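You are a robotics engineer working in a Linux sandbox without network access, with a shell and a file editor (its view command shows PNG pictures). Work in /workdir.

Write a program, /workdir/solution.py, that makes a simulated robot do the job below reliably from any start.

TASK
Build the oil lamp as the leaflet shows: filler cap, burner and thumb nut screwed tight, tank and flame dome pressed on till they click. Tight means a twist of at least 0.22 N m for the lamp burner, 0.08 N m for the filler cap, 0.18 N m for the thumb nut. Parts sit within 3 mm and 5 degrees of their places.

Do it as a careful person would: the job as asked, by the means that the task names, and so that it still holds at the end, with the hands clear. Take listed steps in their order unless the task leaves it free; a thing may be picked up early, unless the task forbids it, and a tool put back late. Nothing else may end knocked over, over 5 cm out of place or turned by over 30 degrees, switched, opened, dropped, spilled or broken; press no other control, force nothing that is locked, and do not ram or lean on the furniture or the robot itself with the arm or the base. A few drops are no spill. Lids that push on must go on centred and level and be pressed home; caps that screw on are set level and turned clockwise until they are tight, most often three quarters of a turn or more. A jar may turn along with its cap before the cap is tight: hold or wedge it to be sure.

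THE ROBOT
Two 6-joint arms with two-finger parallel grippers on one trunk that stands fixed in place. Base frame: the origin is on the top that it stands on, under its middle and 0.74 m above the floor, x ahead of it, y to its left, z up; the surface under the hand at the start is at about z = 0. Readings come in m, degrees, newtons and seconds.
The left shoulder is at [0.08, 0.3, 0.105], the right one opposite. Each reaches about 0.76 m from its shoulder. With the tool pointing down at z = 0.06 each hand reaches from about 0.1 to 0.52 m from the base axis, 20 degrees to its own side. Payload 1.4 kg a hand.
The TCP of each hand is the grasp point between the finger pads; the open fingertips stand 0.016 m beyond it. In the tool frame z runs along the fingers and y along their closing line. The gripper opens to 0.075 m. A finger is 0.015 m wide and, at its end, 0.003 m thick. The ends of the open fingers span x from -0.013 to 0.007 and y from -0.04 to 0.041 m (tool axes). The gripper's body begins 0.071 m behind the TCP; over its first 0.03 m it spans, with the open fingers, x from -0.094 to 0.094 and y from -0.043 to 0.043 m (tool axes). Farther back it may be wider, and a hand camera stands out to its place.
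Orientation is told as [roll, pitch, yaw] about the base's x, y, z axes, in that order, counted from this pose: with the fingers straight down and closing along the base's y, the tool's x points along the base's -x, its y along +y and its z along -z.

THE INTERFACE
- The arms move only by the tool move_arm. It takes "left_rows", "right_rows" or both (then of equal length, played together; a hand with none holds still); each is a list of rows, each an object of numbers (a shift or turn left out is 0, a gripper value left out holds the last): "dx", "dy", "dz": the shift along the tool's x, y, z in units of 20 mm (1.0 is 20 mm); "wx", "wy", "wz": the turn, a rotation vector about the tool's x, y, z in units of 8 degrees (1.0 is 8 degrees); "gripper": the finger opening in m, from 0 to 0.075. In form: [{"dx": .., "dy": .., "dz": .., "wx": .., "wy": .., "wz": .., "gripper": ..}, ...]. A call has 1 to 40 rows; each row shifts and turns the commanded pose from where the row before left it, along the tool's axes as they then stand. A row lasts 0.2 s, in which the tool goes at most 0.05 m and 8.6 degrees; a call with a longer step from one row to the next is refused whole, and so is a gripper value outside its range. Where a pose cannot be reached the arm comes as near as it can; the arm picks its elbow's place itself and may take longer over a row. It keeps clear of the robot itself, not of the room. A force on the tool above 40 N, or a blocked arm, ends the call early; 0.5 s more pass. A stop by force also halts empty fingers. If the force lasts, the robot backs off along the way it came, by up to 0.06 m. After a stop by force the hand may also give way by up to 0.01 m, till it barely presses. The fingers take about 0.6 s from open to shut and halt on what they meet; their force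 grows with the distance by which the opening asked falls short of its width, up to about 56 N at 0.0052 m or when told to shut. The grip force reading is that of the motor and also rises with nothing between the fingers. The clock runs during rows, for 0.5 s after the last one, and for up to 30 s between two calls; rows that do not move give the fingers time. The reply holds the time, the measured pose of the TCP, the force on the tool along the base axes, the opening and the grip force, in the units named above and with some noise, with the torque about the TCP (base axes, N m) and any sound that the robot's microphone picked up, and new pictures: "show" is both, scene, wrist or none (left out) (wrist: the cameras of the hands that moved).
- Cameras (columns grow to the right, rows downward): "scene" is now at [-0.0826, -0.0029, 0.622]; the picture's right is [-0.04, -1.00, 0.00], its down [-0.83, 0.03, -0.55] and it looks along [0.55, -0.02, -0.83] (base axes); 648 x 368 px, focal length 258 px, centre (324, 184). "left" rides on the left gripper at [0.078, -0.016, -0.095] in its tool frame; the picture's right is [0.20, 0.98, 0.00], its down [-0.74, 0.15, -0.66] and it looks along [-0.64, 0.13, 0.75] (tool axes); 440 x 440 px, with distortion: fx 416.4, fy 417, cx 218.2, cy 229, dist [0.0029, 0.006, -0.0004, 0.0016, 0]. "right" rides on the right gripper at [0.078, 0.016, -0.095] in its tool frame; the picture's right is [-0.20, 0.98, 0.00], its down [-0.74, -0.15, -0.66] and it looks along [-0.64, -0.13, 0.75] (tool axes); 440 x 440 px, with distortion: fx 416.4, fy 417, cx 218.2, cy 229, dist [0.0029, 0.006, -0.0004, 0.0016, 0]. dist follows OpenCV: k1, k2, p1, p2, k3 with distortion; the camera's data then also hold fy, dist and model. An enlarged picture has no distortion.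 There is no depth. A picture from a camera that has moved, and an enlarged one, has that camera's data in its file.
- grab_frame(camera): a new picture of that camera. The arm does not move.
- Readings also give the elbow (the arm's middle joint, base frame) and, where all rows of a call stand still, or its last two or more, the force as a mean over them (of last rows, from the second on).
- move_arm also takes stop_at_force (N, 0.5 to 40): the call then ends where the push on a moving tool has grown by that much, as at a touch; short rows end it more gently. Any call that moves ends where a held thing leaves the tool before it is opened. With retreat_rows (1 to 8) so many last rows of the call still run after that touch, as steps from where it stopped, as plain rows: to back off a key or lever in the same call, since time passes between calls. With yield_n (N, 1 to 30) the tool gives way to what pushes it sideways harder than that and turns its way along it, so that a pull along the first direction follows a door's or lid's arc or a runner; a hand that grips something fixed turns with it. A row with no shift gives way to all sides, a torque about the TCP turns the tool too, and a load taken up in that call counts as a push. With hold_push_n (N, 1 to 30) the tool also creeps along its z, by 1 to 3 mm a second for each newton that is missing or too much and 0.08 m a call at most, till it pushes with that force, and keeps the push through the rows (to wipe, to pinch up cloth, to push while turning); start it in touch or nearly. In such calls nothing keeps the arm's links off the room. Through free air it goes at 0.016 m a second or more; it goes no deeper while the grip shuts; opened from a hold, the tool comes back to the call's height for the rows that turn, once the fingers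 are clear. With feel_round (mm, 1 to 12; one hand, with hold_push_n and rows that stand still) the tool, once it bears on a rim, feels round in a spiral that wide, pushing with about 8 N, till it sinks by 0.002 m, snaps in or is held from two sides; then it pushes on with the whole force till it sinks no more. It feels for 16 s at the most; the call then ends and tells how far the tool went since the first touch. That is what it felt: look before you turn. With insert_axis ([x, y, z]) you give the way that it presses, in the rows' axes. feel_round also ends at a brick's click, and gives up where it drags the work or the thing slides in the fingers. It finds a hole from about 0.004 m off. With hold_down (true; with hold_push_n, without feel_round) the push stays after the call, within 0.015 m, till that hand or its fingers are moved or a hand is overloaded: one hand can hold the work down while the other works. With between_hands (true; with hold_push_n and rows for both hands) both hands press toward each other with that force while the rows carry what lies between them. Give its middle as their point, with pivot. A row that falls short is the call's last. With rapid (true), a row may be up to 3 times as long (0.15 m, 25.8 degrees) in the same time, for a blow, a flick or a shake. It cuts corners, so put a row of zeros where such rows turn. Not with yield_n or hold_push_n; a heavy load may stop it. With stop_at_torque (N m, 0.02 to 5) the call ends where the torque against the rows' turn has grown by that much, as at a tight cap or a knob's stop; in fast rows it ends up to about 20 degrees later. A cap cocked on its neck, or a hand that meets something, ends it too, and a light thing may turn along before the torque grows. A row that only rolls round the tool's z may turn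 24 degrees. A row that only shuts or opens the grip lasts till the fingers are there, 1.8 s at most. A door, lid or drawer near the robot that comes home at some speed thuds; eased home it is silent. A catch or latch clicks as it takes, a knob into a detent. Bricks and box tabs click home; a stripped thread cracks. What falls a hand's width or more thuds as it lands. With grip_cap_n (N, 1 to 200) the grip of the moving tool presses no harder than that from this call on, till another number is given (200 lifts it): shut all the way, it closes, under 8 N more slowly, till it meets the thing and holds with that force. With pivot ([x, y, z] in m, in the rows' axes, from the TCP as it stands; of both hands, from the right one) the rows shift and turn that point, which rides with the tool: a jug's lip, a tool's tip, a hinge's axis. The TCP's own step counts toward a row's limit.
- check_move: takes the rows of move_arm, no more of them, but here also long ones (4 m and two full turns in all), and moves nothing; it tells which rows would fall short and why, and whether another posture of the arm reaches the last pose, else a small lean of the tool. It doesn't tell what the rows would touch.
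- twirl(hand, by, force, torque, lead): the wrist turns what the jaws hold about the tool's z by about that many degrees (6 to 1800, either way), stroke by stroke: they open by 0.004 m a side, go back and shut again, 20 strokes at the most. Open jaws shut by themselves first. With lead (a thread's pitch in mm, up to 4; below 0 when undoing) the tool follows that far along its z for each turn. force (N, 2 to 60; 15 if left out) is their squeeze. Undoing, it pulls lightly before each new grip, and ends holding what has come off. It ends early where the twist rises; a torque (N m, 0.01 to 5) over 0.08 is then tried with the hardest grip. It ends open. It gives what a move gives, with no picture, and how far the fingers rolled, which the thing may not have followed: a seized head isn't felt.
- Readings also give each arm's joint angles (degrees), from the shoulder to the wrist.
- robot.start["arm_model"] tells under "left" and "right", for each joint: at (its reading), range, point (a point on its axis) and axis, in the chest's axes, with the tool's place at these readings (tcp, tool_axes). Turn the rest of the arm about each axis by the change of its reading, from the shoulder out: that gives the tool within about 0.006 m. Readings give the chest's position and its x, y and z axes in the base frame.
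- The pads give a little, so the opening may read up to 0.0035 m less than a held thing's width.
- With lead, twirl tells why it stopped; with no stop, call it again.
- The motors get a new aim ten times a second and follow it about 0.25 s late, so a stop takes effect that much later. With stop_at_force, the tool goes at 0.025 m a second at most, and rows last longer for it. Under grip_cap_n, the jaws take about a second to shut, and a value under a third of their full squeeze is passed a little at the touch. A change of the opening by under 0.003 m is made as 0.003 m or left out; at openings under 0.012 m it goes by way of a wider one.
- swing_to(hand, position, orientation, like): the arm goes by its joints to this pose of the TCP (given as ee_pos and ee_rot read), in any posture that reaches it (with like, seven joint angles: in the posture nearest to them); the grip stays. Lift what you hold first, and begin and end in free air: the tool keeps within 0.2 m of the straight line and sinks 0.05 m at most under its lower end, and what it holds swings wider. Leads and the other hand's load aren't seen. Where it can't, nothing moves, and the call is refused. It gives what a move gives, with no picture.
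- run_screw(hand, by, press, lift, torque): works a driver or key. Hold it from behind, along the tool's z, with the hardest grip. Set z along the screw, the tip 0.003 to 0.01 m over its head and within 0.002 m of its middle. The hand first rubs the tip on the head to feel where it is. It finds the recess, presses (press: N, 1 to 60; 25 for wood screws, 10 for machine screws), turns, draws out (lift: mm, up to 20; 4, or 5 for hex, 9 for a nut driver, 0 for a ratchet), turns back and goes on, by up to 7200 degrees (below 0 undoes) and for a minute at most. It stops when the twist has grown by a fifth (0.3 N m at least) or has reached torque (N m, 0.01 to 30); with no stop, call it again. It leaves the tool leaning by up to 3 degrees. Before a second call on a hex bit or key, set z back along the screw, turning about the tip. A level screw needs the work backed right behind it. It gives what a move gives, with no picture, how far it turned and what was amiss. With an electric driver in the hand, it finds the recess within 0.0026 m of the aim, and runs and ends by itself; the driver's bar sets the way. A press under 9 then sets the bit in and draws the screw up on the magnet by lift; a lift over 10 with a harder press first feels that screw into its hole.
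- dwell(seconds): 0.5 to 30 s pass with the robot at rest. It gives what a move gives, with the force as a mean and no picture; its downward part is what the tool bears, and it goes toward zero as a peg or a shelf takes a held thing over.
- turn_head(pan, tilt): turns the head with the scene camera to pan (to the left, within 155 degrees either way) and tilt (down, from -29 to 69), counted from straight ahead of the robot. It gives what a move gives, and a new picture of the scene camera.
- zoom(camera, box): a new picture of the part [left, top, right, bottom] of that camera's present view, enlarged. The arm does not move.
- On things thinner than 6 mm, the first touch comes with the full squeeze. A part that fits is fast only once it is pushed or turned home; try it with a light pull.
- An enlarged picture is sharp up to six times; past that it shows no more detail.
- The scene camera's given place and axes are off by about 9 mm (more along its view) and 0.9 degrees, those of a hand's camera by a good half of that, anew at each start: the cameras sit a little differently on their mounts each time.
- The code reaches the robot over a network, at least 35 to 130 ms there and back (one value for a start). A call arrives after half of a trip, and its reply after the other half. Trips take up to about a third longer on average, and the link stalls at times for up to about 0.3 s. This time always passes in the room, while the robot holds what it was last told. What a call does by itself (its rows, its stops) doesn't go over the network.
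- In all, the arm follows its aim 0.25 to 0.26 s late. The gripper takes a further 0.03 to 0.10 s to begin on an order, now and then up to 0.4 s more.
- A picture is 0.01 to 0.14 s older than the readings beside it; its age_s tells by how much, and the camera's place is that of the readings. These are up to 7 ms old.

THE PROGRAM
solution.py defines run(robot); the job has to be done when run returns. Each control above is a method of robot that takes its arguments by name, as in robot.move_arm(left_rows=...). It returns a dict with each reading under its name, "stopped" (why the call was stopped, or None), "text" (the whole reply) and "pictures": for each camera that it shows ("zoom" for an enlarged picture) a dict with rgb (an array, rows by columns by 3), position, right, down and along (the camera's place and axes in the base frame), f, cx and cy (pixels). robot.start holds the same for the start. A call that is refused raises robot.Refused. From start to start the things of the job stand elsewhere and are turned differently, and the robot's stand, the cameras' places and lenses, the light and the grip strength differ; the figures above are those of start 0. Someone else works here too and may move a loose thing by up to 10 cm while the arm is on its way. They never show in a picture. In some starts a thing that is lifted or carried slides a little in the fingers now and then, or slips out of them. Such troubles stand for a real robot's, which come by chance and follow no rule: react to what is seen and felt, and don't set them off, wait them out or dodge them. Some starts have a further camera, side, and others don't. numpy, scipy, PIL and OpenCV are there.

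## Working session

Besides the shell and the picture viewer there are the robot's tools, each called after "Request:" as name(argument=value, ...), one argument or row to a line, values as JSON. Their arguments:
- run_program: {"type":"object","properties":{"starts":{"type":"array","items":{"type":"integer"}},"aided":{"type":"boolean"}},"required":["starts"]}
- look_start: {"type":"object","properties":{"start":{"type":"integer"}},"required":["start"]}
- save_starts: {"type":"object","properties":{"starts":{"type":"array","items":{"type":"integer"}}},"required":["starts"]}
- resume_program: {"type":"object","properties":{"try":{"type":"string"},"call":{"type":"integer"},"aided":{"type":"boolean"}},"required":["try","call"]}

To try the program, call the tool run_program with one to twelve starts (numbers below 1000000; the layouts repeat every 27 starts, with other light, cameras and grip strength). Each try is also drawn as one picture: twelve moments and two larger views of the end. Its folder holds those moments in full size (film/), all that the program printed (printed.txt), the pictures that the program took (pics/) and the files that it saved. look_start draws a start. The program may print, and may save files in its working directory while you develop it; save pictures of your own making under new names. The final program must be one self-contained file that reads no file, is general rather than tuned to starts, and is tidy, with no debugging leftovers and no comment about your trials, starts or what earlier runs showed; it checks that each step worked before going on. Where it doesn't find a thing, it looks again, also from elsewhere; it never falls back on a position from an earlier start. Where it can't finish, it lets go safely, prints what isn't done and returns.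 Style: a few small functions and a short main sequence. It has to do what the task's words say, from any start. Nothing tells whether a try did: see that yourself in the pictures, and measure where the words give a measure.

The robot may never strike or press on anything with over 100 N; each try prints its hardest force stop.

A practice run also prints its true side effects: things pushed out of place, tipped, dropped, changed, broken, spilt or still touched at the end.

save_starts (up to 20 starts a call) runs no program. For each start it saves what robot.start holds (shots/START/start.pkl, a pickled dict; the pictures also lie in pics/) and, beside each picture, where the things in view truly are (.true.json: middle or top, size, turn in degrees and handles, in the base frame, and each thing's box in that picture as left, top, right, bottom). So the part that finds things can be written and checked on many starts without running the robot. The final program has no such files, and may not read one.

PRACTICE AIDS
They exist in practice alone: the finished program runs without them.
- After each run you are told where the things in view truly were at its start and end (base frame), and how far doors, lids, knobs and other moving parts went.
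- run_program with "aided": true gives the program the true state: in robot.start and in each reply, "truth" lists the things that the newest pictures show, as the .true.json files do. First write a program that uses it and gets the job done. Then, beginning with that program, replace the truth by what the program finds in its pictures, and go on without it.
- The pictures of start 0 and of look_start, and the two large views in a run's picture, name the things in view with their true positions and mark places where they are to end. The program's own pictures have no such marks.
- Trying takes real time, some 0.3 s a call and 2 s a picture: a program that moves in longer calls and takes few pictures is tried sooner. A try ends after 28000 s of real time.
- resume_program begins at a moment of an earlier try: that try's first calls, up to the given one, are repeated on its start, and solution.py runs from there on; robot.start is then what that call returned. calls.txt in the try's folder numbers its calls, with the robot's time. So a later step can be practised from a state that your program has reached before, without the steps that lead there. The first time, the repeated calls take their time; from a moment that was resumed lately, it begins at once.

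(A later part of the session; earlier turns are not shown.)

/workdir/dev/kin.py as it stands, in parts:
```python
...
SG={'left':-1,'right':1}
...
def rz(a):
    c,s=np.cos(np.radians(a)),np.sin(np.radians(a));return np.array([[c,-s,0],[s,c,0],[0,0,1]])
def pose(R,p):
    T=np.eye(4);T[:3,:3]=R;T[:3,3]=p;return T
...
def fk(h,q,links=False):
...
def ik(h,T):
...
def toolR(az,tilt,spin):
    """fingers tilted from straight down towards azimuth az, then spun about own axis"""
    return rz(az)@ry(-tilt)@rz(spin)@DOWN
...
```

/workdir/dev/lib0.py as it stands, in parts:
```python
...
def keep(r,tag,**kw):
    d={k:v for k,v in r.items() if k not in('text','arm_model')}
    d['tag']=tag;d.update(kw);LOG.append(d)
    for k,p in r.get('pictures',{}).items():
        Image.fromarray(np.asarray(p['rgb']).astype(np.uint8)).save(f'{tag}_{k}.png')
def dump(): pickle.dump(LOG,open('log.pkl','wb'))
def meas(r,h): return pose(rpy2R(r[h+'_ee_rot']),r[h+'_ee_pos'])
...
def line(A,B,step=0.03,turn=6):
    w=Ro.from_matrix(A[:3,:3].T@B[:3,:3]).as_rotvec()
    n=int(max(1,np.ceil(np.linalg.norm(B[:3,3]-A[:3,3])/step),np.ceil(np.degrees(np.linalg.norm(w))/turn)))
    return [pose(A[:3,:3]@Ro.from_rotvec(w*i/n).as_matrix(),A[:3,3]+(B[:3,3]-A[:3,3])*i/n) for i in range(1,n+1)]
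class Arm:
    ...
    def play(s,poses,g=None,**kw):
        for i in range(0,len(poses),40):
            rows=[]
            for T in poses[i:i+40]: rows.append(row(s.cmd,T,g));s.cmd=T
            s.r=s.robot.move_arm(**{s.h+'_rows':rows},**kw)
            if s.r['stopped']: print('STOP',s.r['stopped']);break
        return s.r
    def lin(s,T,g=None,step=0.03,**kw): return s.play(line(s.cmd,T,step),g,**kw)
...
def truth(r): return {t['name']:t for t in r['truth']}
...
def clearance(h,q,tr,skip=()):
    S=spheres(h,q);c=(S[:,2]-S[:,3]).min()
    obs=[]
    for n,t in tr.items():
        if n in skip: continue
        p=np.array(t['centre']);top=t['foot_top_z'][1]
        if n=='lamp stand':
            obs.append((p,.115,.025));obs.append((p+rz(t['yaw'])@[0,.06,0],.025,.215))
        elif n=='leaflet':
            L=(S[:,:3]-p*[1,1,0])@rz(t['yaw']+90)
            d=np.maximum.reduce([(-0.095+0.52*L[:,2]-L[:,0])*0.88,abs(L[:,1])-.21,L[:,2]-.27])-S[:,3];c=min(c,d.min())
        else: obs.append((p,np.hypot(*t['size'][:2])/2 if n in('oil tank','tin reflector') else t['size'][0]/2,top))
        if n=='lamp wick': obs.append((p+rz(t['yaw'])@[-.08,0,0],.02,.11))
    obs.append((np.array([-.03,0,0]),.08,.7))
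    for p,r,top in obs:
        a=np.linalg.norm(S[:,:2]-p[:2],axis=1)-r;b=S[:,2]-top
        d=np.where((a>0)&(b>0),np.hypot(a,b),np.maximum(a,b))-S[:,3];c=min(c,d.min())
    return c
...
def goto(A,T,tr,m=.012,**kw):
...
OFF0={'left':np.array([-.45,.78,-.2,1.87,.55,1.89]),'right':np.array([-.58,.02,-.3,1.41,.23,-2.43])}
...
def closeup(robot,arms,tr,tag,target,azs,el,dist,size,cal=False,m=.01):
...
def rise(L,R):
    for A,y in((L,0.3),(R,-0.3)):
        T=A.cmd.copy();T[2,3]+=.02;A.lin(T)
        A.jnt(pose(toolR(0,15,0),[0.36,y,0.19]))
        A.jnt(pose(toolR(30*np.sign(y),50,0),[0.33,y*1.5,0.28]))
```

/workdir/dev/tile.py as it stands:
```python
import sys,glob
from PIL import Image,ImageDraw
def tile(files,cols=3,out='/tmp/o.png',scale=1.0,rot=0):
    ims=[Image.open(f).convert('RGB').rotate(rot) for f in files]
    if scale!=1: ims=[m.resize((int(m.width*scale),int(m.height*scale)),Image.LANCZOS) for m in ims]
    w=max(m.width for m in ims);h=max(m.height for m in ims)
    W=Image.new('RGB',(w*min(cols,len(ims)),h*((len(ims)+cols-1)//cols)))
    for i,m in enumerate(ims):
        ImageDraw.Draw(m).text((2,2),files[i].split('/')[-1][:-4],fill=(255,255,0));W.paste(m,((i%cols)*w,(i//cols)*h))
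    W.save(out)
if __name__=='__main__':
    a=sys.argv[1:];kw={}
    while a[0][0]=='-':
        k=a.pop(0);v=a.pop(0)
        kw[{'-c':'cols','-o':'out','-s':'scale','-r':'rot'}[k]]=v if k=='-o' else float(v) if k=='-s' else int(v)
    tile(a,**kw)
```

Request:
run_program(
  starts=[0],
)

```text
start 0: the program crashed; ended at 0 s after 0 calls; force stops 0; side effects: none; picture: runs/006_start0/film.png
truly, at the start (base frame, m): lamp stand middle [0.389, -0.005, 0.106], turned -11.0 degrees; cork washer middle [0.405, 0.225, 0.02], turned -90.0 degrees; lamp wick middle [0.405, 0.295, 0.06], turned -90.0 degrees; chimney collar middle [0.193, 0.055, 0.01], turned -116.0 degrees; glass chimney middle [0.216, -0.06, 0.08], turned 164.0 degrees; tin reflector middle [0.374, 0.407, 0.023], turned 147.0 degrees; oil tank middle [0.27, 0.184, 0.033], turned 6.0 degrees; lamp burner middle [0.249, -0.242, 0.022], turned -96.0 degrees; flame dome middle [0.455, -0.312, 0.02], turned -34.0 degrees; filler cap middle [0.434, -0.158, 0.008], turned 110.0 degrees; thumb nut middle [0.094, -0.18, 0.007], turned -178.0 degrees; leaflet middle [0.609, -0.151, 0.133], turned -90.0 degrees
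truly, at the end (base frame, m): lamp stand middle [0.389, -0.005, 0.106], turned -11.0 degrees; cork washer middle [0.405, 0.225, 0.02], turned -90.0 degrees; lamp wick middle [0.405, 0.295, 0.06], turned -90.0 degrees; chimney collar middle [0.193, 0.055, 0.01], turned -116.0 degrees; glass chimney middle [0.216, -0.06, 0.08], turned 164.0 degrees; tin reflector middle [0.374, 0.407, 0.023], turned 147.0 degrees; oil tank middle [0.27, 0.184, 0.033], turned 6.0 degrees; lamp burner middle [0.249, -0.242, 0.022], turned -96.0 degrees; flame dome middle [0.455, -0.312, 0.02], turned -34.0 degrees; filler cap middle [0.434, -0.158, 0.008], turned 110.0 degrees; thumb nut middle [0.094, -0.18, 0.007], turned -178.0 degrees; leaflet middle [0.609, -0.151, 0.133], turned -90.0 degrees
Traceback (most recent call last):
  File "solution.py", line 9, in run
    L=Arm(robot,'left');R=Arm(robot,'right');tr=truth(robot.start)
                                                ~~~~~^^^^^^^^^^^^^
  File "/workdir/dev/lib0.py", line 42, in truth
    def truth(r): return {t['name']:t for t in r['truth']}
                                               ~^^^^^^^^^
KeyError: 'truth'
```

```bash
cd /workdir; cat $(ls -d runs/* | tail -1)/out.txt | sed 's/right_//g; s/joints allow a turn about the tool.s z of//g' | cut -c1-700
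```

```text
(no output)
```

Request:
run_program(
  starts=[0],
  aided=true,
)

```text
start 0: the program ran to its end; ended at 68 s after 189 calls; force stops 2, the hardest at 43 N; side effects: none; picture: runs/007_start0/film.png
truly, at the start (base frame, m): lamp stand middle [0.389, -0.005, 0.106], turned -11.0 degrees; cork washer middle [0.405, 0.225, 0.02], turned -90.0 degrees; lamp wick middle [0.405, 0.295, 0.06], turned -90.0 degrees; chimney collar middle [0.193, 0.055, 0.01], turned -116.0 degrees; glass chimney middle [0.216, -0.06, 0.08], turned 164.0 degrees; tin reflector middle [0.374, 0.407, 0.023], turned 147.0 degrees; oil tank middle [0.27, 0.184, 0.033], turned 6.0 degrees; lamp burner middle [0.249, -0.242, 0.022], turned -96.0 degrees; flame dome middle [0.455, -0.312, 0.02], turned -34.0 degrees; filler cap middle [0.434, -0.158, 0.008], turned 110.0 degrees; thumb nut middle [0.094, -0.18, 0.007], turned -178.0 degrees; leaflet middle [0.609, -0.151, 0.133], turned -90.0 degrees
truly, at the end (base frame, m): lamp stand middle [0.389, -0.005, 0.106], turned -11.0 degrees; cork washer middle [0.405, 0.225, 0.02], turned -90.0 degrees; lamp wick middle [0.405, 0.295, 0.06], turned -90.0 degrees; chimney collar middle [0.193, 0.055, 0.01], turned -116.0 degrees; glass chimney middle [0.216, -0.06, 0.08], turned 164.0 degrees; tin reflector middle [0.374, 0.407, 0.023], turned 147.0 degrees; oil tank middle [0.27, 0.184, 0.033], turned 6.0 degrees; lamp burner middle [0.249, -0.242, 0.022], turned -96.0 degrees; flame dome middle [0.455, -0.312, 0.02], turned -34.0 degrees; filler cap middle [0.434, -0.158, 0.008], turned 110.0 degrees; thumb nut middle [0.094, -0.18, 0.007], turned -178.0 degrees; leaflet middle [0.609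, -0.151, 0.133], turned -90.0 degrees
```

```bash
cd /workdir; cat $(ls -d runs/* | tail -1)/out.txt | sed 's/right_//g; s/joints allow a turn about the tool.s z of//g' | cut -c1-700
```

```text
CHECK right hand would fall short: row 4, 5, 6, 7 (row 4: the arm would meet the robot's body; short by 0.006 m and 5.0 degrees; no clear posture reaches the last pose from here; it does with the tool turned by [-14.0, 6.0, 0.0] degrees about the base axes) ['stopped', 'text', 'right hand would fall short', 'truth', 'pictures']
SHORT time: 12.5 | ee_pos: [0.1991, -0.2708, 0.0739] | ee_rot: [-8.0, 1.0, 42.1] | wrist_force: [-0.6, 0.7, 1.3] | torque: [-0.01, 0.01, 0.02] | finger_gap: 0.075 | grasp_force: 0.0 | joint angles: [26.1, -20.9, 0.0, 133.8, 65.9, 97.9, -16.1] | right hand out of reach, approached as far as the arm can: row 4 (row 4: the arm would meet the robot's body; short by 0.006 m and 5.0 degrees) | right : [0.0, -80.0] None (array([29.1, -0.8,  3.9]), array([-7.4146, -3.2913, 22.1332]))
STILL time: 13.4 | ee_pos: [0.199, -0.2707, 0.0739] | ee_rot: [-7.9, 1.0, 42.0] | wrist_force: [0.4, -0.2, -0.4] | mean force: [-0.01, 0.29, 0.35] | torque: [-0.06, -0.02, 0.05] | finger_gap: 0.075 | grasp_force: 0.2 | joint angles: [26.1, -20.9, 0.0, 133.8, 65.9, 97.9, -16.1] | right : [0.0, -80.0]
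BACK (array([-3.8, -3.6, -1.8]), array([-0.5005,  0.0974,  0.6004]))
CHECK every row is in reach
SWING time: 16.5 | ee_pos: [0.3405, -0.351, 0.0499] | ee_rot: [-0.3, -0.3, 0.3] | wrist_force: [-1.5, 0.0, 0.5] | torque: [0.01, 0.0, -0.02] | finger_gap: 0.075 | grasp_force: 0.0 | joint angles: [-8.8, 14.3, 0.0, 105.7, 59.7, 90.3, -9.0] (array([-3.8, -3.6, -1.8]), array([-0.5005,  0.0974,  0.6004]))
SHUT time: 17.8 | ee_pos: [0.34, -0.3517, 0.0498] | ee_rot: [-0.2, -0.2, 0.1] | wrist_force: [2.0, -0.2, -0.1] | mean force: [-0.12, 0.0, -0.3] | torque: [0.0, 0.01, 0.0] | finger_gap: 0.0 | grasp_force: 38.1 | joint angles: [-8.9, 14.3, 0.0, 105.8, 59.8, 90.2, -9.0] | right : [130.0, -110.0]
TOUCH time: 20.3 | ee_pos: [0.3368, -0.3512, 0.0151] | ee_rot: [-0.2, 0.4, 0.1] | wrist_force: [-0.2, 0.0, 3.7] | torque: [0.01, -0.03, 0.0] | finger_gap: 0.0 | grasp_force: 38.1 | joint angles: [-8.9, 16.7, 0.0, 111.1, 52.6, 90.3, -9.0] | right : [130.0, -110.0] | stopped in row 10 (right hand): the force on the tool changed by as much as was asked; the commanded pose now lies on the row's line, as far along as the tool got stopped in row 10 (right hand): the force on the tool changed by as much as was asked; the commanded pose now lies on the row's line, as far along as the tool got
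STILL time: 21.6 | ee_pos: [0.3368, -0.3512, 0.0152] | ee_rot: [-0.2, 0.4, 0.1] | wrist_force: [-0.5, -0.2, 1.2] | mean force: [-0.49, -0.18, 1.99] | torque: [0.01, 0.0, 0.0] | finger_gap: 0.0 | grasp_force: 38.0 | joint angles: [-8.9, 16.7, 0.0, 111.1, 52.6, 90.3, -9.0] | right : [130.0, -110.0]
UP20 time: 22.4 | ee_pos: [0.3409, -0.3522, 0.0321] | ee_rot: [-0.3, -0.3, 0.1] | wrist_force: [0.4, -0.7, -1.2] | torque: [0.0, 0.01, -0.02] | finger_gap: 0.0 | grasp_force: 38.5 | joint angles: [-9.0, 15.6, 0.0, 108.3, 55.8, 90.3, -9.0] | right : [130.0, -110.0]
DOWN15 time: 23.2 | ee_pos: [0.3349, -0.3506, 0.022] | ee_rot: [-0.1, 1.0, 0.2] | wrist_force: [0.0, -0.3, 1.0] | torque: [0.03, 0.0, 0.0] | finger_gap: 0.0 | grasp_force: 38.1 | joint angles: [-8.9, 16.2, 0.0, 110.1, 54.6, 90.3, -9.0] | right : [130.0, -110.0]
PUSH time: 25.9 | ee_pos: [0.336, -0.3513, 0.0147] | ee_rot: [-0.2, 0.7, 0.1] | wrist_force: [-1.5, -0.4, 7.0] | mean force: [0.74, -0.06, 9.47] | torque: [-0.01, -0.09, -0.04] | finger_gap: 0.0 | grasp_force: 38.4 | joint angles: [-8.9, 16.9, 0.0, 111.0, 52.7, 90.3, -9.0] | right : [130.0, -110.0]
STILL time: 27.1 | ee_pos: [0.336, -0.3513, 0.0147] | ee_rot: [-0.2, 0.7, 0.1] | wrist_force: [-1.0, 0.4, 7.1] | mean force: [-0.46, 0.18, 7.64] | torque: [0.04, -0.06, -0.02] | finger_gap: 0.0 | grasp_force: 38.8 | joint angles: [-8.9, 16.9, 0.0, 111.0, 52.7, 90.3, -9.0] | right : [130.0, -110.0]
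UP20 time: 27.9 | ee_pos: [0.3398, -0.3521, 0.0295] | ee_rot: [-0.3, -0.2, 0.0] | wrist_force: [0.5, -0.7, -0.7] | torque: [-0.01, -0.01, 0.01] | finger_gap: 0.0 | grasp_force: 38.1 | joint angles: [-9.0, 15.7, 0.0, 108.9, 55.3, 90.3, -9.0] | right : [130.0, -110.0]
DN20 time: 28.8 | ee_pos: [0.3325, -0.3505, 0.0151] | ee_rot: [-0.1, 1.5, 0.2] | wrist_force: [-0.7, -1.4, 7.3] | torque: [0.02, 0.0, 0.02] | finger_gap: 0.0 | grasp_force: 38.0 | joint angles: [-8.9, 16.8, 0.0, 111.2, 53.4, 90.3, -9.0] | right : [130.0, -110.0]
5mm [0.3316, -0.35, 0.0138] [-0.1, 1.4, 0.2] [2.6, -0.3, 21.4] [-0.02, -0.12, -0.03] None
5mm [0.3297, -0.3501, 0.0118] [0.0, 2.0, 0.2] [1.5, 0.5, 26.3] [0.03, -0.2, -0.05] None
5mm [0.3286, -0.3501, 0.0094] [0.0, 2.3, 0.1] [1.2, 0.3, 32.7] [0.03, -0.28, 0.0] None
5mm [0.3316, -0.3501, 0.0141] [-0.1, 1.4, 0.1] [1.1, 0.2, 16.4] [0.02, -0.15, 0.02] stopped in row 3 (right hand): the force on the tool passed its limit at 43 N (the readings are from after the stop); the commanded pose is now the measured one
5mm [0.3293, -0.3502, 0.0125] [0.0, 1.9, 0.1] [2.8, 0.4, 24.8] [-0.01, -0.25, -0.04] None
5mm [0.3282, -0.3497, 0.0094] [0.0, 2.3, 0.1] [3.6, 0.1, 29.7] [0.05, -0.28, -0.02] None
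5mm [0.3313, -0.3504, 0.0141] [-0.1, 1.3, 0.1] [0.9, 0.3, 16.9] [-0.02, -0.17, -0.04] stopped in row 3 (right hand): the force on the tool passed its limit at 42 N (the readings are from after the stop); the commanded pose is now the measured one
5mm [0.3291, -0.3504, 0.0123] [-0.1, 1.7, 0.1] [3.2, 0.3, 26.6] [0.06, -0.21, 0.0] None
UP80 time: 39.8 | ee_pos: [0.3341, -0.35, 0.0817] | ee_rot: [-0.1, 1.6, 0.2] | wrist_force: [-0.3, -0.1, -0.6] | torque: [0.02, -0.01, 0.0] | finger_gap: 0.0 | grasp_force: 0.1 | joint angles: [-8.7, 13.1, 0.0, 100.2, 68.3, 90.3, -8.9] | right : [130.0, -110.0] | stops so far: 2, the hardest at 43 N
0.075 time: 42.3 | ee_pos: [0.3406, -0.3508, 0.0984] | ee_rot: [-0.2, 0.1, 0.2] | wrist_force: [-0.4, 0.0, -0.8] | mean force: [0.31, -0.11, -1.06] | torque: [0.01, -0.02, 0.01] | finger_gap: 0.075 | grasp_force: 0.0 | joint angles: [-8.7, 12.7, 0.0, 96.6, 70.9, 90.3, -8.9] | right : [130.0, -110.0] | stops so far: 2, the hardest at 43 N
0.06 time: 43.5 | ee_pos: [0.3403, -0.3511, 0.0986] | ee_rot: [-0.1, 0.2, 0.1] | wrist_force: [0.2, -0.9, -1.8] | mean force: [0.45, 0.04, -1.34] | torque: [-0.02, -0.07, 0.01] | finger_gap: 0.06 | grasp_force: 0.0 | joint angles: [-8.8, 12.7, 0.0, 96.5, 71.0, 90.2, -8.9] | right : [130.0, -110.0] | stops so far: 2, the hardest at 43 N
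0.04 time: 44.6 | ee_pos: [0.3406, -0.3506, 0.0985] | ee_rot: [-0.2, 0.2, 0.2] | wrist_force: [-0.4, -0.5, -1.2] | mean force: [-0.37, -0.14, -0.72] | torque: [-0.02, -0.02, 0.03] | finger_gap: 0.04 | grasp_force: 0.0 | joint angles: [-8.7, 12.7, 0.0, 96.5, 70.9, 90.2, -8.9] | right : [130.0, -110.0] | stops so far: 2, the hardest at 43 N
0.02 time: 45.8 | ee_pos: [0.3406, -0.3503, 0.0986] | ee_rot: [-0.2, 0.1, 0.3] | wrist_force: [1.3, -1.1, 0.5] | mean force: [1.01, -0.38, -0.72] | torque: [0.01, 0.01, 0.0] | finger_gap: 0.0199 | grasp_force: 0.2 | joint angles: [-8.6, 12.6, 0.0, 96.5, 70.9, 90.3, -8.9] | right : [130.0, -110.0] | stops so far: 2, the hardest at 43 N
0.0 time: 47.0 | ee_pos: [0.3406, -0.3507, 0.0986] | ee_rot: [-0.3, 0.1, 0.2] | wrist_force: [2.2, -0.7, 0.4] | mean force: [1.66, -0.07, 0.13] | torque: [0.02, -0.01, -0.01] | finger_gap: 0.0 | grasp_force: 43.2 | joint angles: [-8.7, 12.6, 0.0, 96.6, 70.9, 90.3, -8.9] | right : [130.0, -110.0] | stops so far: 2, the hardest at 43 N
TWIRL time: 49.2 | ee_pos: [0.3405, -0.3507, 0.0987] | ee_rot: [-0.3, 0.1, 0.2] | wrist_force: [1.0, -0.4, -0.1] | mean force: [1.25, -0.32, 0.01] | torque: [0.0, 0.02, 0.01] | finger_gap: 0.0 | grasp_force: 42.8 | joint angles: [-8.7, 12.6, 0.0, 96.6, 70.9, 90.3, -8.9] | stops so far: 2, the hardest at 43 N | fingers rolled: 0.0 | strokes: 0 | stopped: the jaws are shut, and hold nothing
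[ 23. -44. 158.  49. 111.  81.] every row is in reach
[ 72. -40. 151.  53.  85. -59.] every row is in reach
[ 47. -15. 104.  73.  99. -15.] every row is in reach
[ 56. -20. 130.  70.  90. -15.] every row is in reach
[ 23. -28. 129.  58. 127. -39.] every row is in reach
[ 20. -25. 146.  58.  90.  20.] every row is in reach
[ 23. -32. 138.  51.  89. 108.] every row is in reach
[ 77. -35. 123.  75.  85.  47.] every row is in reach
[ 30.  -5. 105.  80.  90.  -1.] every row is in reach
[ 57.   1. 149.  17.  43.  29.] every row is in reach
[  3. -15. 106.  78.  83. -92.] every row is in reach
[ 63. -15. 133.  51.  87.  78.] every row is in reach
```

```bash
cd /workdir/dev; cat > self1.py <<'EOF'
from lib0 import *
import re
D=pickle.load(open('../runs/007_start0/self.pkl','rb'))
def sd(p,a,b):
    t=np.clip((p-a)@(b-a)/((b-a)@(b-a)),0,1);return np.linalg.norm(p-a-t*(b-a))
def feats(q):
    T,sh,el,wr,w=fk('right',q,True);c=(T@[.078,.016,-.095,1])[:3];B=rz(q[0])
    tips=[(T@[x,y,z,1])[:3] for x,y,z in[(0,.04,.016),(0,-.04,.016),(-.094,.043,-.08),(-.094,-.043,-.08),(0,.043,-.08),(0,-.043,-.08)]]
    return np.array([sd(c,sh,el),sd(c,el,wr),sd(c,np.array([.06,-.3,0]),np.array([.06,-.3,.1])),min(sd(p,sh,el) for p in tips),min(sd(p,np.array([.06,-.3,0]),np.array([.06,-.3,.1])) for p in tips),min(sd(p,el,wr) for p in tips)])
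ok=[]
for qa,q,t in D:
    m=re.search(r'row (\d+): ([^;]*)',t)
    n=int(m[1]) if m else 13
    for i in range(1,n): ok.append(feats(qa+(q-qa)*i/12))
    if m: print(m[2][:45],(qa+(q-qa)*n/12).round(),feats(qa+(q-qa)*n/12).round(3))
print(np.sort(ok,0)[:6].round(3))
EOF
python3 self1.py
```

```text
the arm would meet the robot's body [ 87. -49. 154.  56.  99.  36.] [0.076 0.193 0.083 0.052 0.071 0.169]
the arm would meet the robot's body [ 86. -61. 150.  65.  90. -61.] [0.104 0.186 0.109 0.04  0.059 0.17 ]
the arm would meet the robot's body [121. -26. 140.  52. 114.  -9.] [0.064 0.179 0.082 0.127 0.147 0.16 ]
the arm would meet the robot's body [  7. -16. 143.  46.  63.  -3.] [0.068 0.182 0.086 0.141 0.16  0.159]
the arm would meet the robot's body [ 61. -12. 139.  51. 121.   6.] [0.067 0.187 0.087 0.148 0.167 0.157]
the arm would meet the robot's body [-14. -34. 141.  74.  90.   9.] [0.042 0.155 0.075 0.079 0.081 0.166]
the arm would meet the robot's body [  6. -64. 143.  79.  81. -60.] [0.092 0.177 0.1   0.044 0.055 0.158]
the arm would meet the robot's body [ 61. -40. 132.  79. 126.  22.] [0.045 0.162 0.079 0.111 0.129 0.145]
the arm would meet the robot's body [107. -45. 135.  64. 125.  -2.] [0.063 0.165 0.085 0.121 0.139 0.152]
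the arm would meet the robot's body [ 41. -47. 137.  66. 111.  17.] [0.053 0.178 0.07  0.121 0.136 0.162]
the arm would meet the robot's body [110. -27. 145.  64. 112.  28.] [0.046 0.188 0.058 0.084 0.101 0.16 ]
the arm would meet the robot's body [ 95. -27. 134.  68. 127.  12.] [0.052 0.172 0.078 0.122 0.142 0.151]
the arm would meet the robot's body [ 97. -57. 138.  72. 108.  21.] [0.049 0.171 0.066 0.101 0.114 0.16 ]
the arm would meet the robot's body [116. -43. 140.  65. 127.  26.] [0.04  0.189 0.058 0.116 0.132 0.148]
the arm would meet the robot's body [ 58. -57. 144.  73.  93.  41.] [0.096 0.177 0.104 0.047 0.062 0.163]
the arm would meet the robot's body [ 45. -52. 144.  80. 101.  76.] [0.126 0.197 0.137 0.044 0.048 0.162]
the arm would meet the robot's body [  6. -17. 136.  57. 104.   5.] [0.062 0.181 0.083 0.14  0.16  0.167]
the arm would meet the robot's body [ 75. -11. 140.  51.  90.   1.] [0.06  0.184 0.08  0.141 0.16  0.172]
the arm would meet the robot's body [ 97. -35. 152.  63.  90. -89.] [0.144 0.19  0.156 0.067 0.083 0.172]
the arm would meet the robot's body [140. -63. 147.  82. 113. -35.] [0.084 0.133 0.12  0.036 0.05  0.153]
[[0.049 0.12  0.073 0.045 0.058 0.138]
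 [0.053 0.124 0.075 0.05  0.058 0.138]
 [0.055 0.128 0.075 0.05  0.064 0.141]
 [0.056 0.13  0.075 0.053 0.064 0.142]
 [0.056 0.131 0.08  0.053 0.065 0.142]
 [0.057 0.131 0.084 0.054 0.067 0.142]]
```

```bash
cd /workdir/dev; python3 - <<'EOF'
s=open('lib0.py').read()
s=s.replace("""    obs=[]
    for n,t in tr.items():""","""    obs=[]
    if not selfok(h,q): return -1
    for n,t in tr.items():""")
s=s.replace("""            if s.r['stopped']: print('STOP',s.r['stopped']);break""","""            if s.r['stopped'] or 'out of reach' in s.r['text']:
                print('STOP',s.r['stopped']);s.cmd=meas(s.r,s.h);break""")
s+='''
def sd(p,a,b):
    t=np.clip((p-a)@(b-a)/((b-a)@(b-a)),0,1);return np.linalg.norm(p-a-t[:,None]*(b-a),axis=1)
def selfok(h,q):
    T,sh,el,wr,w=fk(h,q,True);P=np.array([[.078,.016*SG[h],-.095],(0,.04,.016),(0,-.04,.016),(-.094,.043,-.08),(-.094,-.043,-.08),(0,.043,-.08),(0,-.043,-.08)])@T[:3,:3].T+T[:3,3]
    b=np.array([.06,-.3*SG[h],0]);return sd(P,sh,el).min()>.075 and sd(P,b,b+[0,0,.1]).min()>.093
def extra(r,h='right'):
    return ' | '.join(l for l in r['text'].split('\\n') if not any(k in l for k in('left_' if h=='right' else 'right_','chest','head pan','elbow','truth','joints allow','joint angles'))).replace(h+'_','')
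def true2cmd(h,T): return fk(h,ik(h,T)-OFF0[h])
def settle(A,T,n=3):
    for i in range(n):
        A.lin(fk(A.h,ik(A.h,A.cmd)+ik(A.h,T)-ik(A.h,meas(A.r,A.h))))
'''
open('lib0.py','w').write(s)
EOF
cd /workdir; cat > solution.py <<'EOF'
import sys,time; sys.path.insert(0,'/workdir/dev')
from lib0 import *
import builtins,lib0
F=open('out.txt','w')
def P(*a): builtins.print(*a,file=F,flush=True)
lib0.print=P
def run(robot):
    L=Arm(robot,'left');R=Arm(robot,'right');tr=truth(robot.start)
    keep(robot.start,'start');rise(L,R);hl,hr=L.cmd,R.cmd
    Q=lambda n:np.array(tr[n]['centre'])
    rad=lambda n,y:np.degrees(np.arctan2(y-Q(n)[1],.06-Q(n)[0]))
    sw=[0,20,-20,40,-40,60,-60,80,-80,100,-100,120,-120,150,-150,180]
    for n,t,s in[('thumb nut','nut',.045),('glass chimney','glass',.2),('chimney collar','collar',.08)]:
        for el in(15,30,45,80):
            closeup(robot,[R],tr,f'{t}{el}',Q(n),rad(n,-.3)+np.array(sw),el,.22 if t!='glass' else .27,s,True)
    S=Q('lamp stand')*[1,1,0];Rs=rz(tr['lamp stand']['yaw'])
    for i,(az,el) in enumerate([(260,30),(215,35),(260,80),(290,45)]):
        closeup(robot,[R],tr,f'stand{i}',S+[0,0,.01],az+np.array(sw[:5]),el,.28,.24,True)
    closeup(robot,[R],tr,'clip',S+Rs@[.05,-.03,.01],260+np.array(sw[:5]),25,.17,.08,True)
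    closeup(robot,[R],tr,'post0',S+Rs@[-.016,.06,.17],260+np.array(sw[:5]),5,.2,.12,True)
    closeup(robot,[R],tr,'post1',S+Rs@[-.016,.06,.2],230+np.array(sw[:5]),35,.17,.05,True)
    closeup(robot,[R],tr,'post2',S+Rs@[-.016,.06,.1],230+np.array(sw[:5]),20,.3,.3,True)
    goto(R,pose(toolR(40,50,0),[.33,-.12,.3]),tr)
    for i,(az,el) in enumerate([(130,0),(90,10),(100,-15)]):
        closeup(robot,[L],tr,f'grip{i}',R.cmd[:3,3]-.04*R.cmd[:3,2],[az],el,.3,.2,True)
    goto(R,hr,tr)
    goto(L,pose(toolR(-20,45,0),[.3,.1,.25]),tr)
    post=S+Rs@[-.016,.06,.09];Rt=toolR(-11,50,0)
    goto(L,true2cmd('left',pose(Rt,post+Rs@[-.05,0,.02])),tr)
    G=true2cmd('left',pose(Rt,post));L.lin(G);settle(L,G)
    def rep(tag,r):
        r2=robot.grab_frame(camera='scene');keep(r2,tag);t=truth(r2)['lamp stand'];P(tag,extra(r,'left'),t['centre'],t['yaw'],t['tilt'])
    rep('pre',L.play([L.cmd]*3));rep('shut',L.play([L.cmd]*3,g=0))
    A=L.cmd
    for dz in(.005,.01,.02,.03,0):
        T=A.copy();T[2,3]+=dz;L.lin(T,step=.004);rep(f'lift{int(dz*1000)}',L.play([L.cmd]*3))
    T=A.copy();T[0,3]-=.04;L.lin(T,step=.005);rep('slide',L.play([L.cmd]*3))
    T=pose(rz(-40)@T[:3,:3],T[:3,3]);L.play(line(L.cmd,T,turn=2));rep('turn',L.play([L.cmd]*3))
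    T=T.copy();T[1,3]+=.04;L.lin(T,step=.005);rep('slide2',L.play([L.cmd]*3))
    L.play([L.cmd],g=.075);L.lin(L.cmd@pose(np.eye(3),[0,0,-.06]))
    dump()
EOF
```

```text
(no output)
```

Request:
run_program(
  starts=[0],
  aided=true,
)

```text
start 0: the program ran to its end; ended at 136 s after 90 calls; force stops 0; side effects: none; picture: runs/008_start0/film.png
truly, at the start (base frame, m): lamp stand middle [0.389, -0.005, 0.106], turned -11.0 degrees; cork washer middle [0.405, 0.225, 0.02], turned -90.0 degrees; lamp wick middle [0.405, 0.295, 0.06], turned -90.0 degrees; chimney collar middle [0.193, 0.055, 0.01], turned -116.0 degrees; glass chimney middle [0.216, -0.06, 0.08], turned 164.0 degrees; tin reflector middle [0.374, 0.407, 0.023], turned 147.0 degrees; oil tank middle [0.27, 0.184, 0.033], turned 6.0 degrees; lamp burner middle [0.249, -0.242, 0.022], turned -96.0 degrees; flame dome middle [0.455, -0.312, 0.02], turned -34.0 degrees; filler cap middle [0.434, -0.158, 0.008], turned 110.0 degrees; thumb nut middle [0.094, -0.18, 0.007], turned -178.0 degrees; leaflet middle [0.609, -0.151, 0.133], turned -90.0 degrees
truly, at the end (base frame, m): lamp stand middle [0.315, 0.038, 0.106], turned -57.0 degrees; cork washer middle [0.405, 0.225, 0.02], turned -90.0 degrees; lamp wick middle [0.405, 0.295, 0.06], turned -90.0 degrees; chimney collar middle [0.176, 0.068, 0.01], turned -101.0 degrees; glass chimney middle [0.216, -0.06, 0.08], turned 164.0 degrees; tin reflector middle [0.374, 0.407, 0.023], turned 147.0 degrees; oil tank middle [0.27, 0.184, 0.033], turned 6.0 degrees; lamp burner middle [0.249, -0.242, 0.022], turned -96.0 degrees; flame dome middle [0.455, -0.312, 0.02], turned -34.0 degrees; filler cap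 middle [0.434, -0.158, 0.008], turned 110.0 degrees; thumb nut middle [0.094, -0.18, 0.007], turned -178.0 degrees; leaflet middle [0.609, -0.151, 0.133], turned -90.0 degrees
```

```bash
cd /workdir; cd $(ls -d runs/* | tail -1); grep -v -E '^(nut|glass|collar|stand|post|grip|clip)' out.txt | cut -c1-400;  python3 ../../dev/tile.py -c 6 -s 0.72 -r 180 *_zoom.png
```

```text
none nut15
none collar15
none collar30
none clip
pre time: 104.0 | ee_pos: [0.3848, 0.0496, 0.0961] | ee_rot: [0.1, -51.3, -13.6] | wrist_force: [-8.6, 6.0, 4.1] | mean force: [-8.61, 5.27, 3.33] | torque: [-0.47, -0.89, 0.0] | finger_gap: 0.075 | grasp_force: 0.0 [0.392, -0.005, 0.107] -12.0 1
shut time: 105.7 | ee_pos: [0.384, 0.0576, 0.0937] | ee_rot: [7.2, -50.6, -20.8] | wrist_force: [-5.2, 0.9, 1.5] | mean force: [-5.63, 1.42, 2.07] | torque: [0.74, -1.17, 0.01] | finger_gap: 0.0389 | grasp_force: 55.6 [0.388, 0.006, 0.108] -17.0 2
lift5 time: 108.2 | ee_pos: [0.3839, 0.0569, 0.0953] | ee_rot: [7.5, -50.5, -21.2] | wrist_force: [-0.6, 0.8, -6.3] | mean force: [0.1, 0.85, -7.39] | torque: [0.65, -1.13, -0.06] | finger_gap: 0.0389 | grasp_force: 56.2 [0.388, 0.006, 0.108] -17.0 2
lift10 time: 110.7 | ee_pos: [0.383, 0.0585, 0.0964] | ee_rot: [7.6, -49.7, -21.3] | wrist_force: [3.8, -0.7, -11.1] | mean force: [3.44, -1.11, -11.34] | torque: [0.6, -1.03, -0.1] | finger_gap: 0.0389 | grasp_force: 54.7 [0.387, 0.007, 0.109] -18.0 2
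lift20 time: 113.5 | ee_pos: [0.3799, 0.0605, 0.0999] | ee_rot: [7.6, -48.0, -21.2] | wrist_force: [3.2, -1.8, -14.6] | mean force: [3.84, -1.66, -13.54] | torque: [0.63, -0.87, -0.05] | finger_gap: 0.0387 | grasp_force: 54.8 [0.384, 0.009, 0.111] -18.0 3
lift30 time: 116.2 | ee_pos: [0.3742, 0.063, 0.1035] | ee_rot: [8.0, -46.0, -21.7] | wrist_force: [3.4, -1.2, -15.5] | mean force: [2.93, -1.4, -15.31] | torque: [0.61, -0.73, -0.03] | finger_gap: 0.0387 | grasp_force: 54.7 [0.379, 0.012, 0.113] -19.0 5
lift0 time: 119.9 | ee_pos: [0.3773, 0.0675, 0.0942] | ee_rot: [10.1, -48.7, -22.2] | wrist_force: [-17.8, 4.1, 18.0] | mean force: [-19.59, 4.81, 18.91] | torque: [0.72, -1.21, 0.12] | finger_gap: 0.0385 | grasp_force: 53.9 [0.375, 0.014, 0.11] -20.0 3
slide time: 123.6 | ee_pos: [0.3501, 0.0595, 0.0935] | ee_rot: [9.5, -50.9, -22.8] | wrist_force: [9.8, -3.0, -3.0] | mean force: [9.9, -3.78, -3.77] | torque: [1.15, -0.11, -0.19] | finger_gap: 0.0389 | grasp_force: 55.7 [0.355, 0.01, 0.106] -18.0 0
turn time: 129.8 | ee_pos: [0.3678, 0.0705, 0.0951] | ee_rot: [10.0, -49.9, -53.7] | wrist_force: [0.8, 11.6, 0.9] | mean force: [-0.23, 11.14, 0.2] | torque: [-0.65, -0.69, 0.61] | finger_gap: 0.0398 | grasp_force: 56.0 [0.354, 0.024, 0.107] -39.0 1
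slide2 time: 133.5 | ee_pos: [0.3518, 0.0864, 0.0956] | ee_rot: [6.2, -51.4, -60.9] | wrist_force: [4.1, -8.4, -3.7] | mean force: [4.12, -7.85, -4.36] | torque: [0.79, -0.57, -0.02] | finger_gap: 0.0389 | grasp_force: 56.3 [0.32, 0.043, 0.111] -57.0 4
```

View /tmp/o.png

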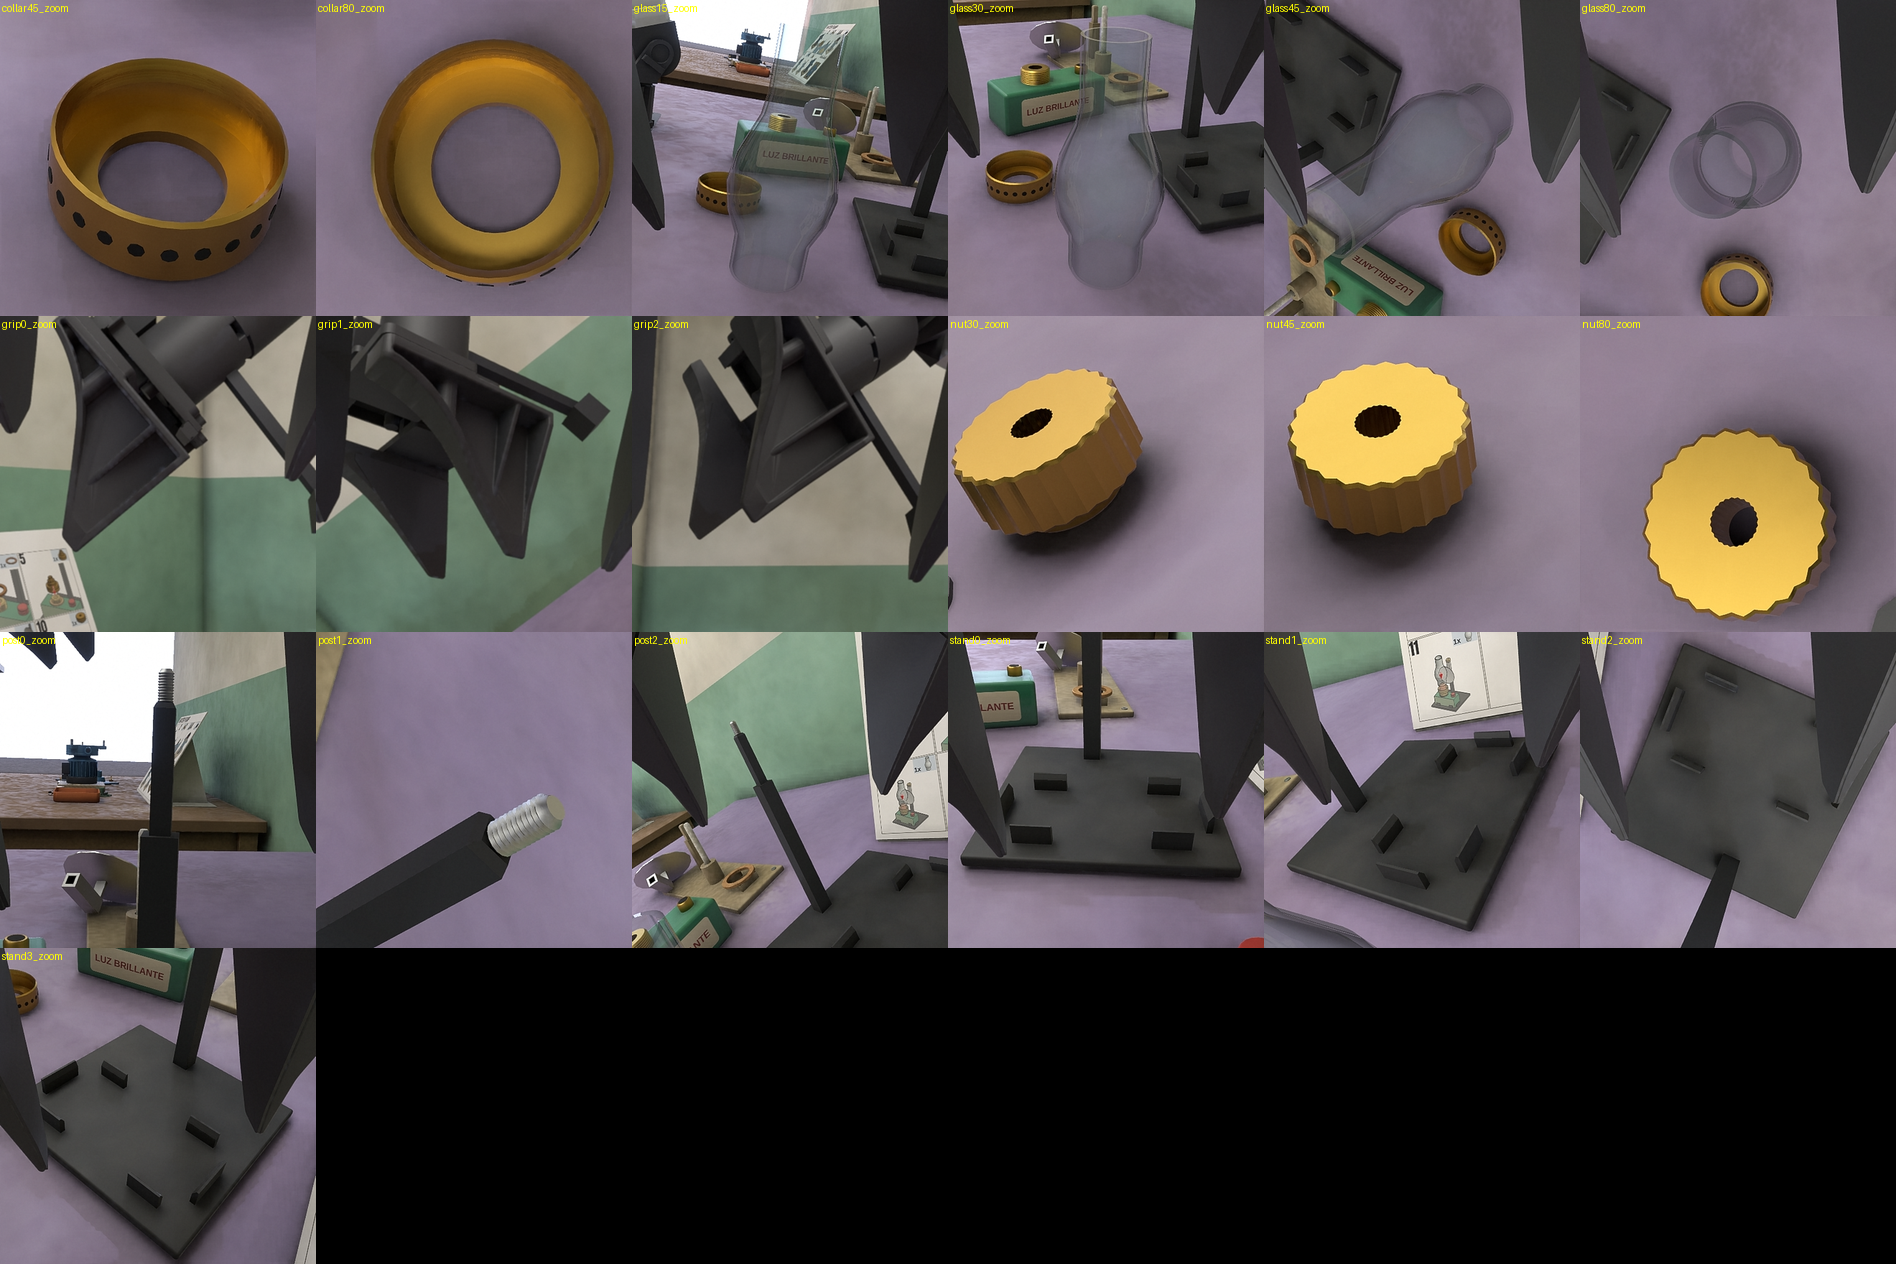

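```bash
cd /workdir
cd runs/008_start0; python3 ../../dev/tile.py -c 3 -s 1.4 -r 180 grip0_zoom.png grip1_zoom.png stand0_zoom.png ../007_start0/fing{75,20,0}_right.png
```

```text
(no output)
```

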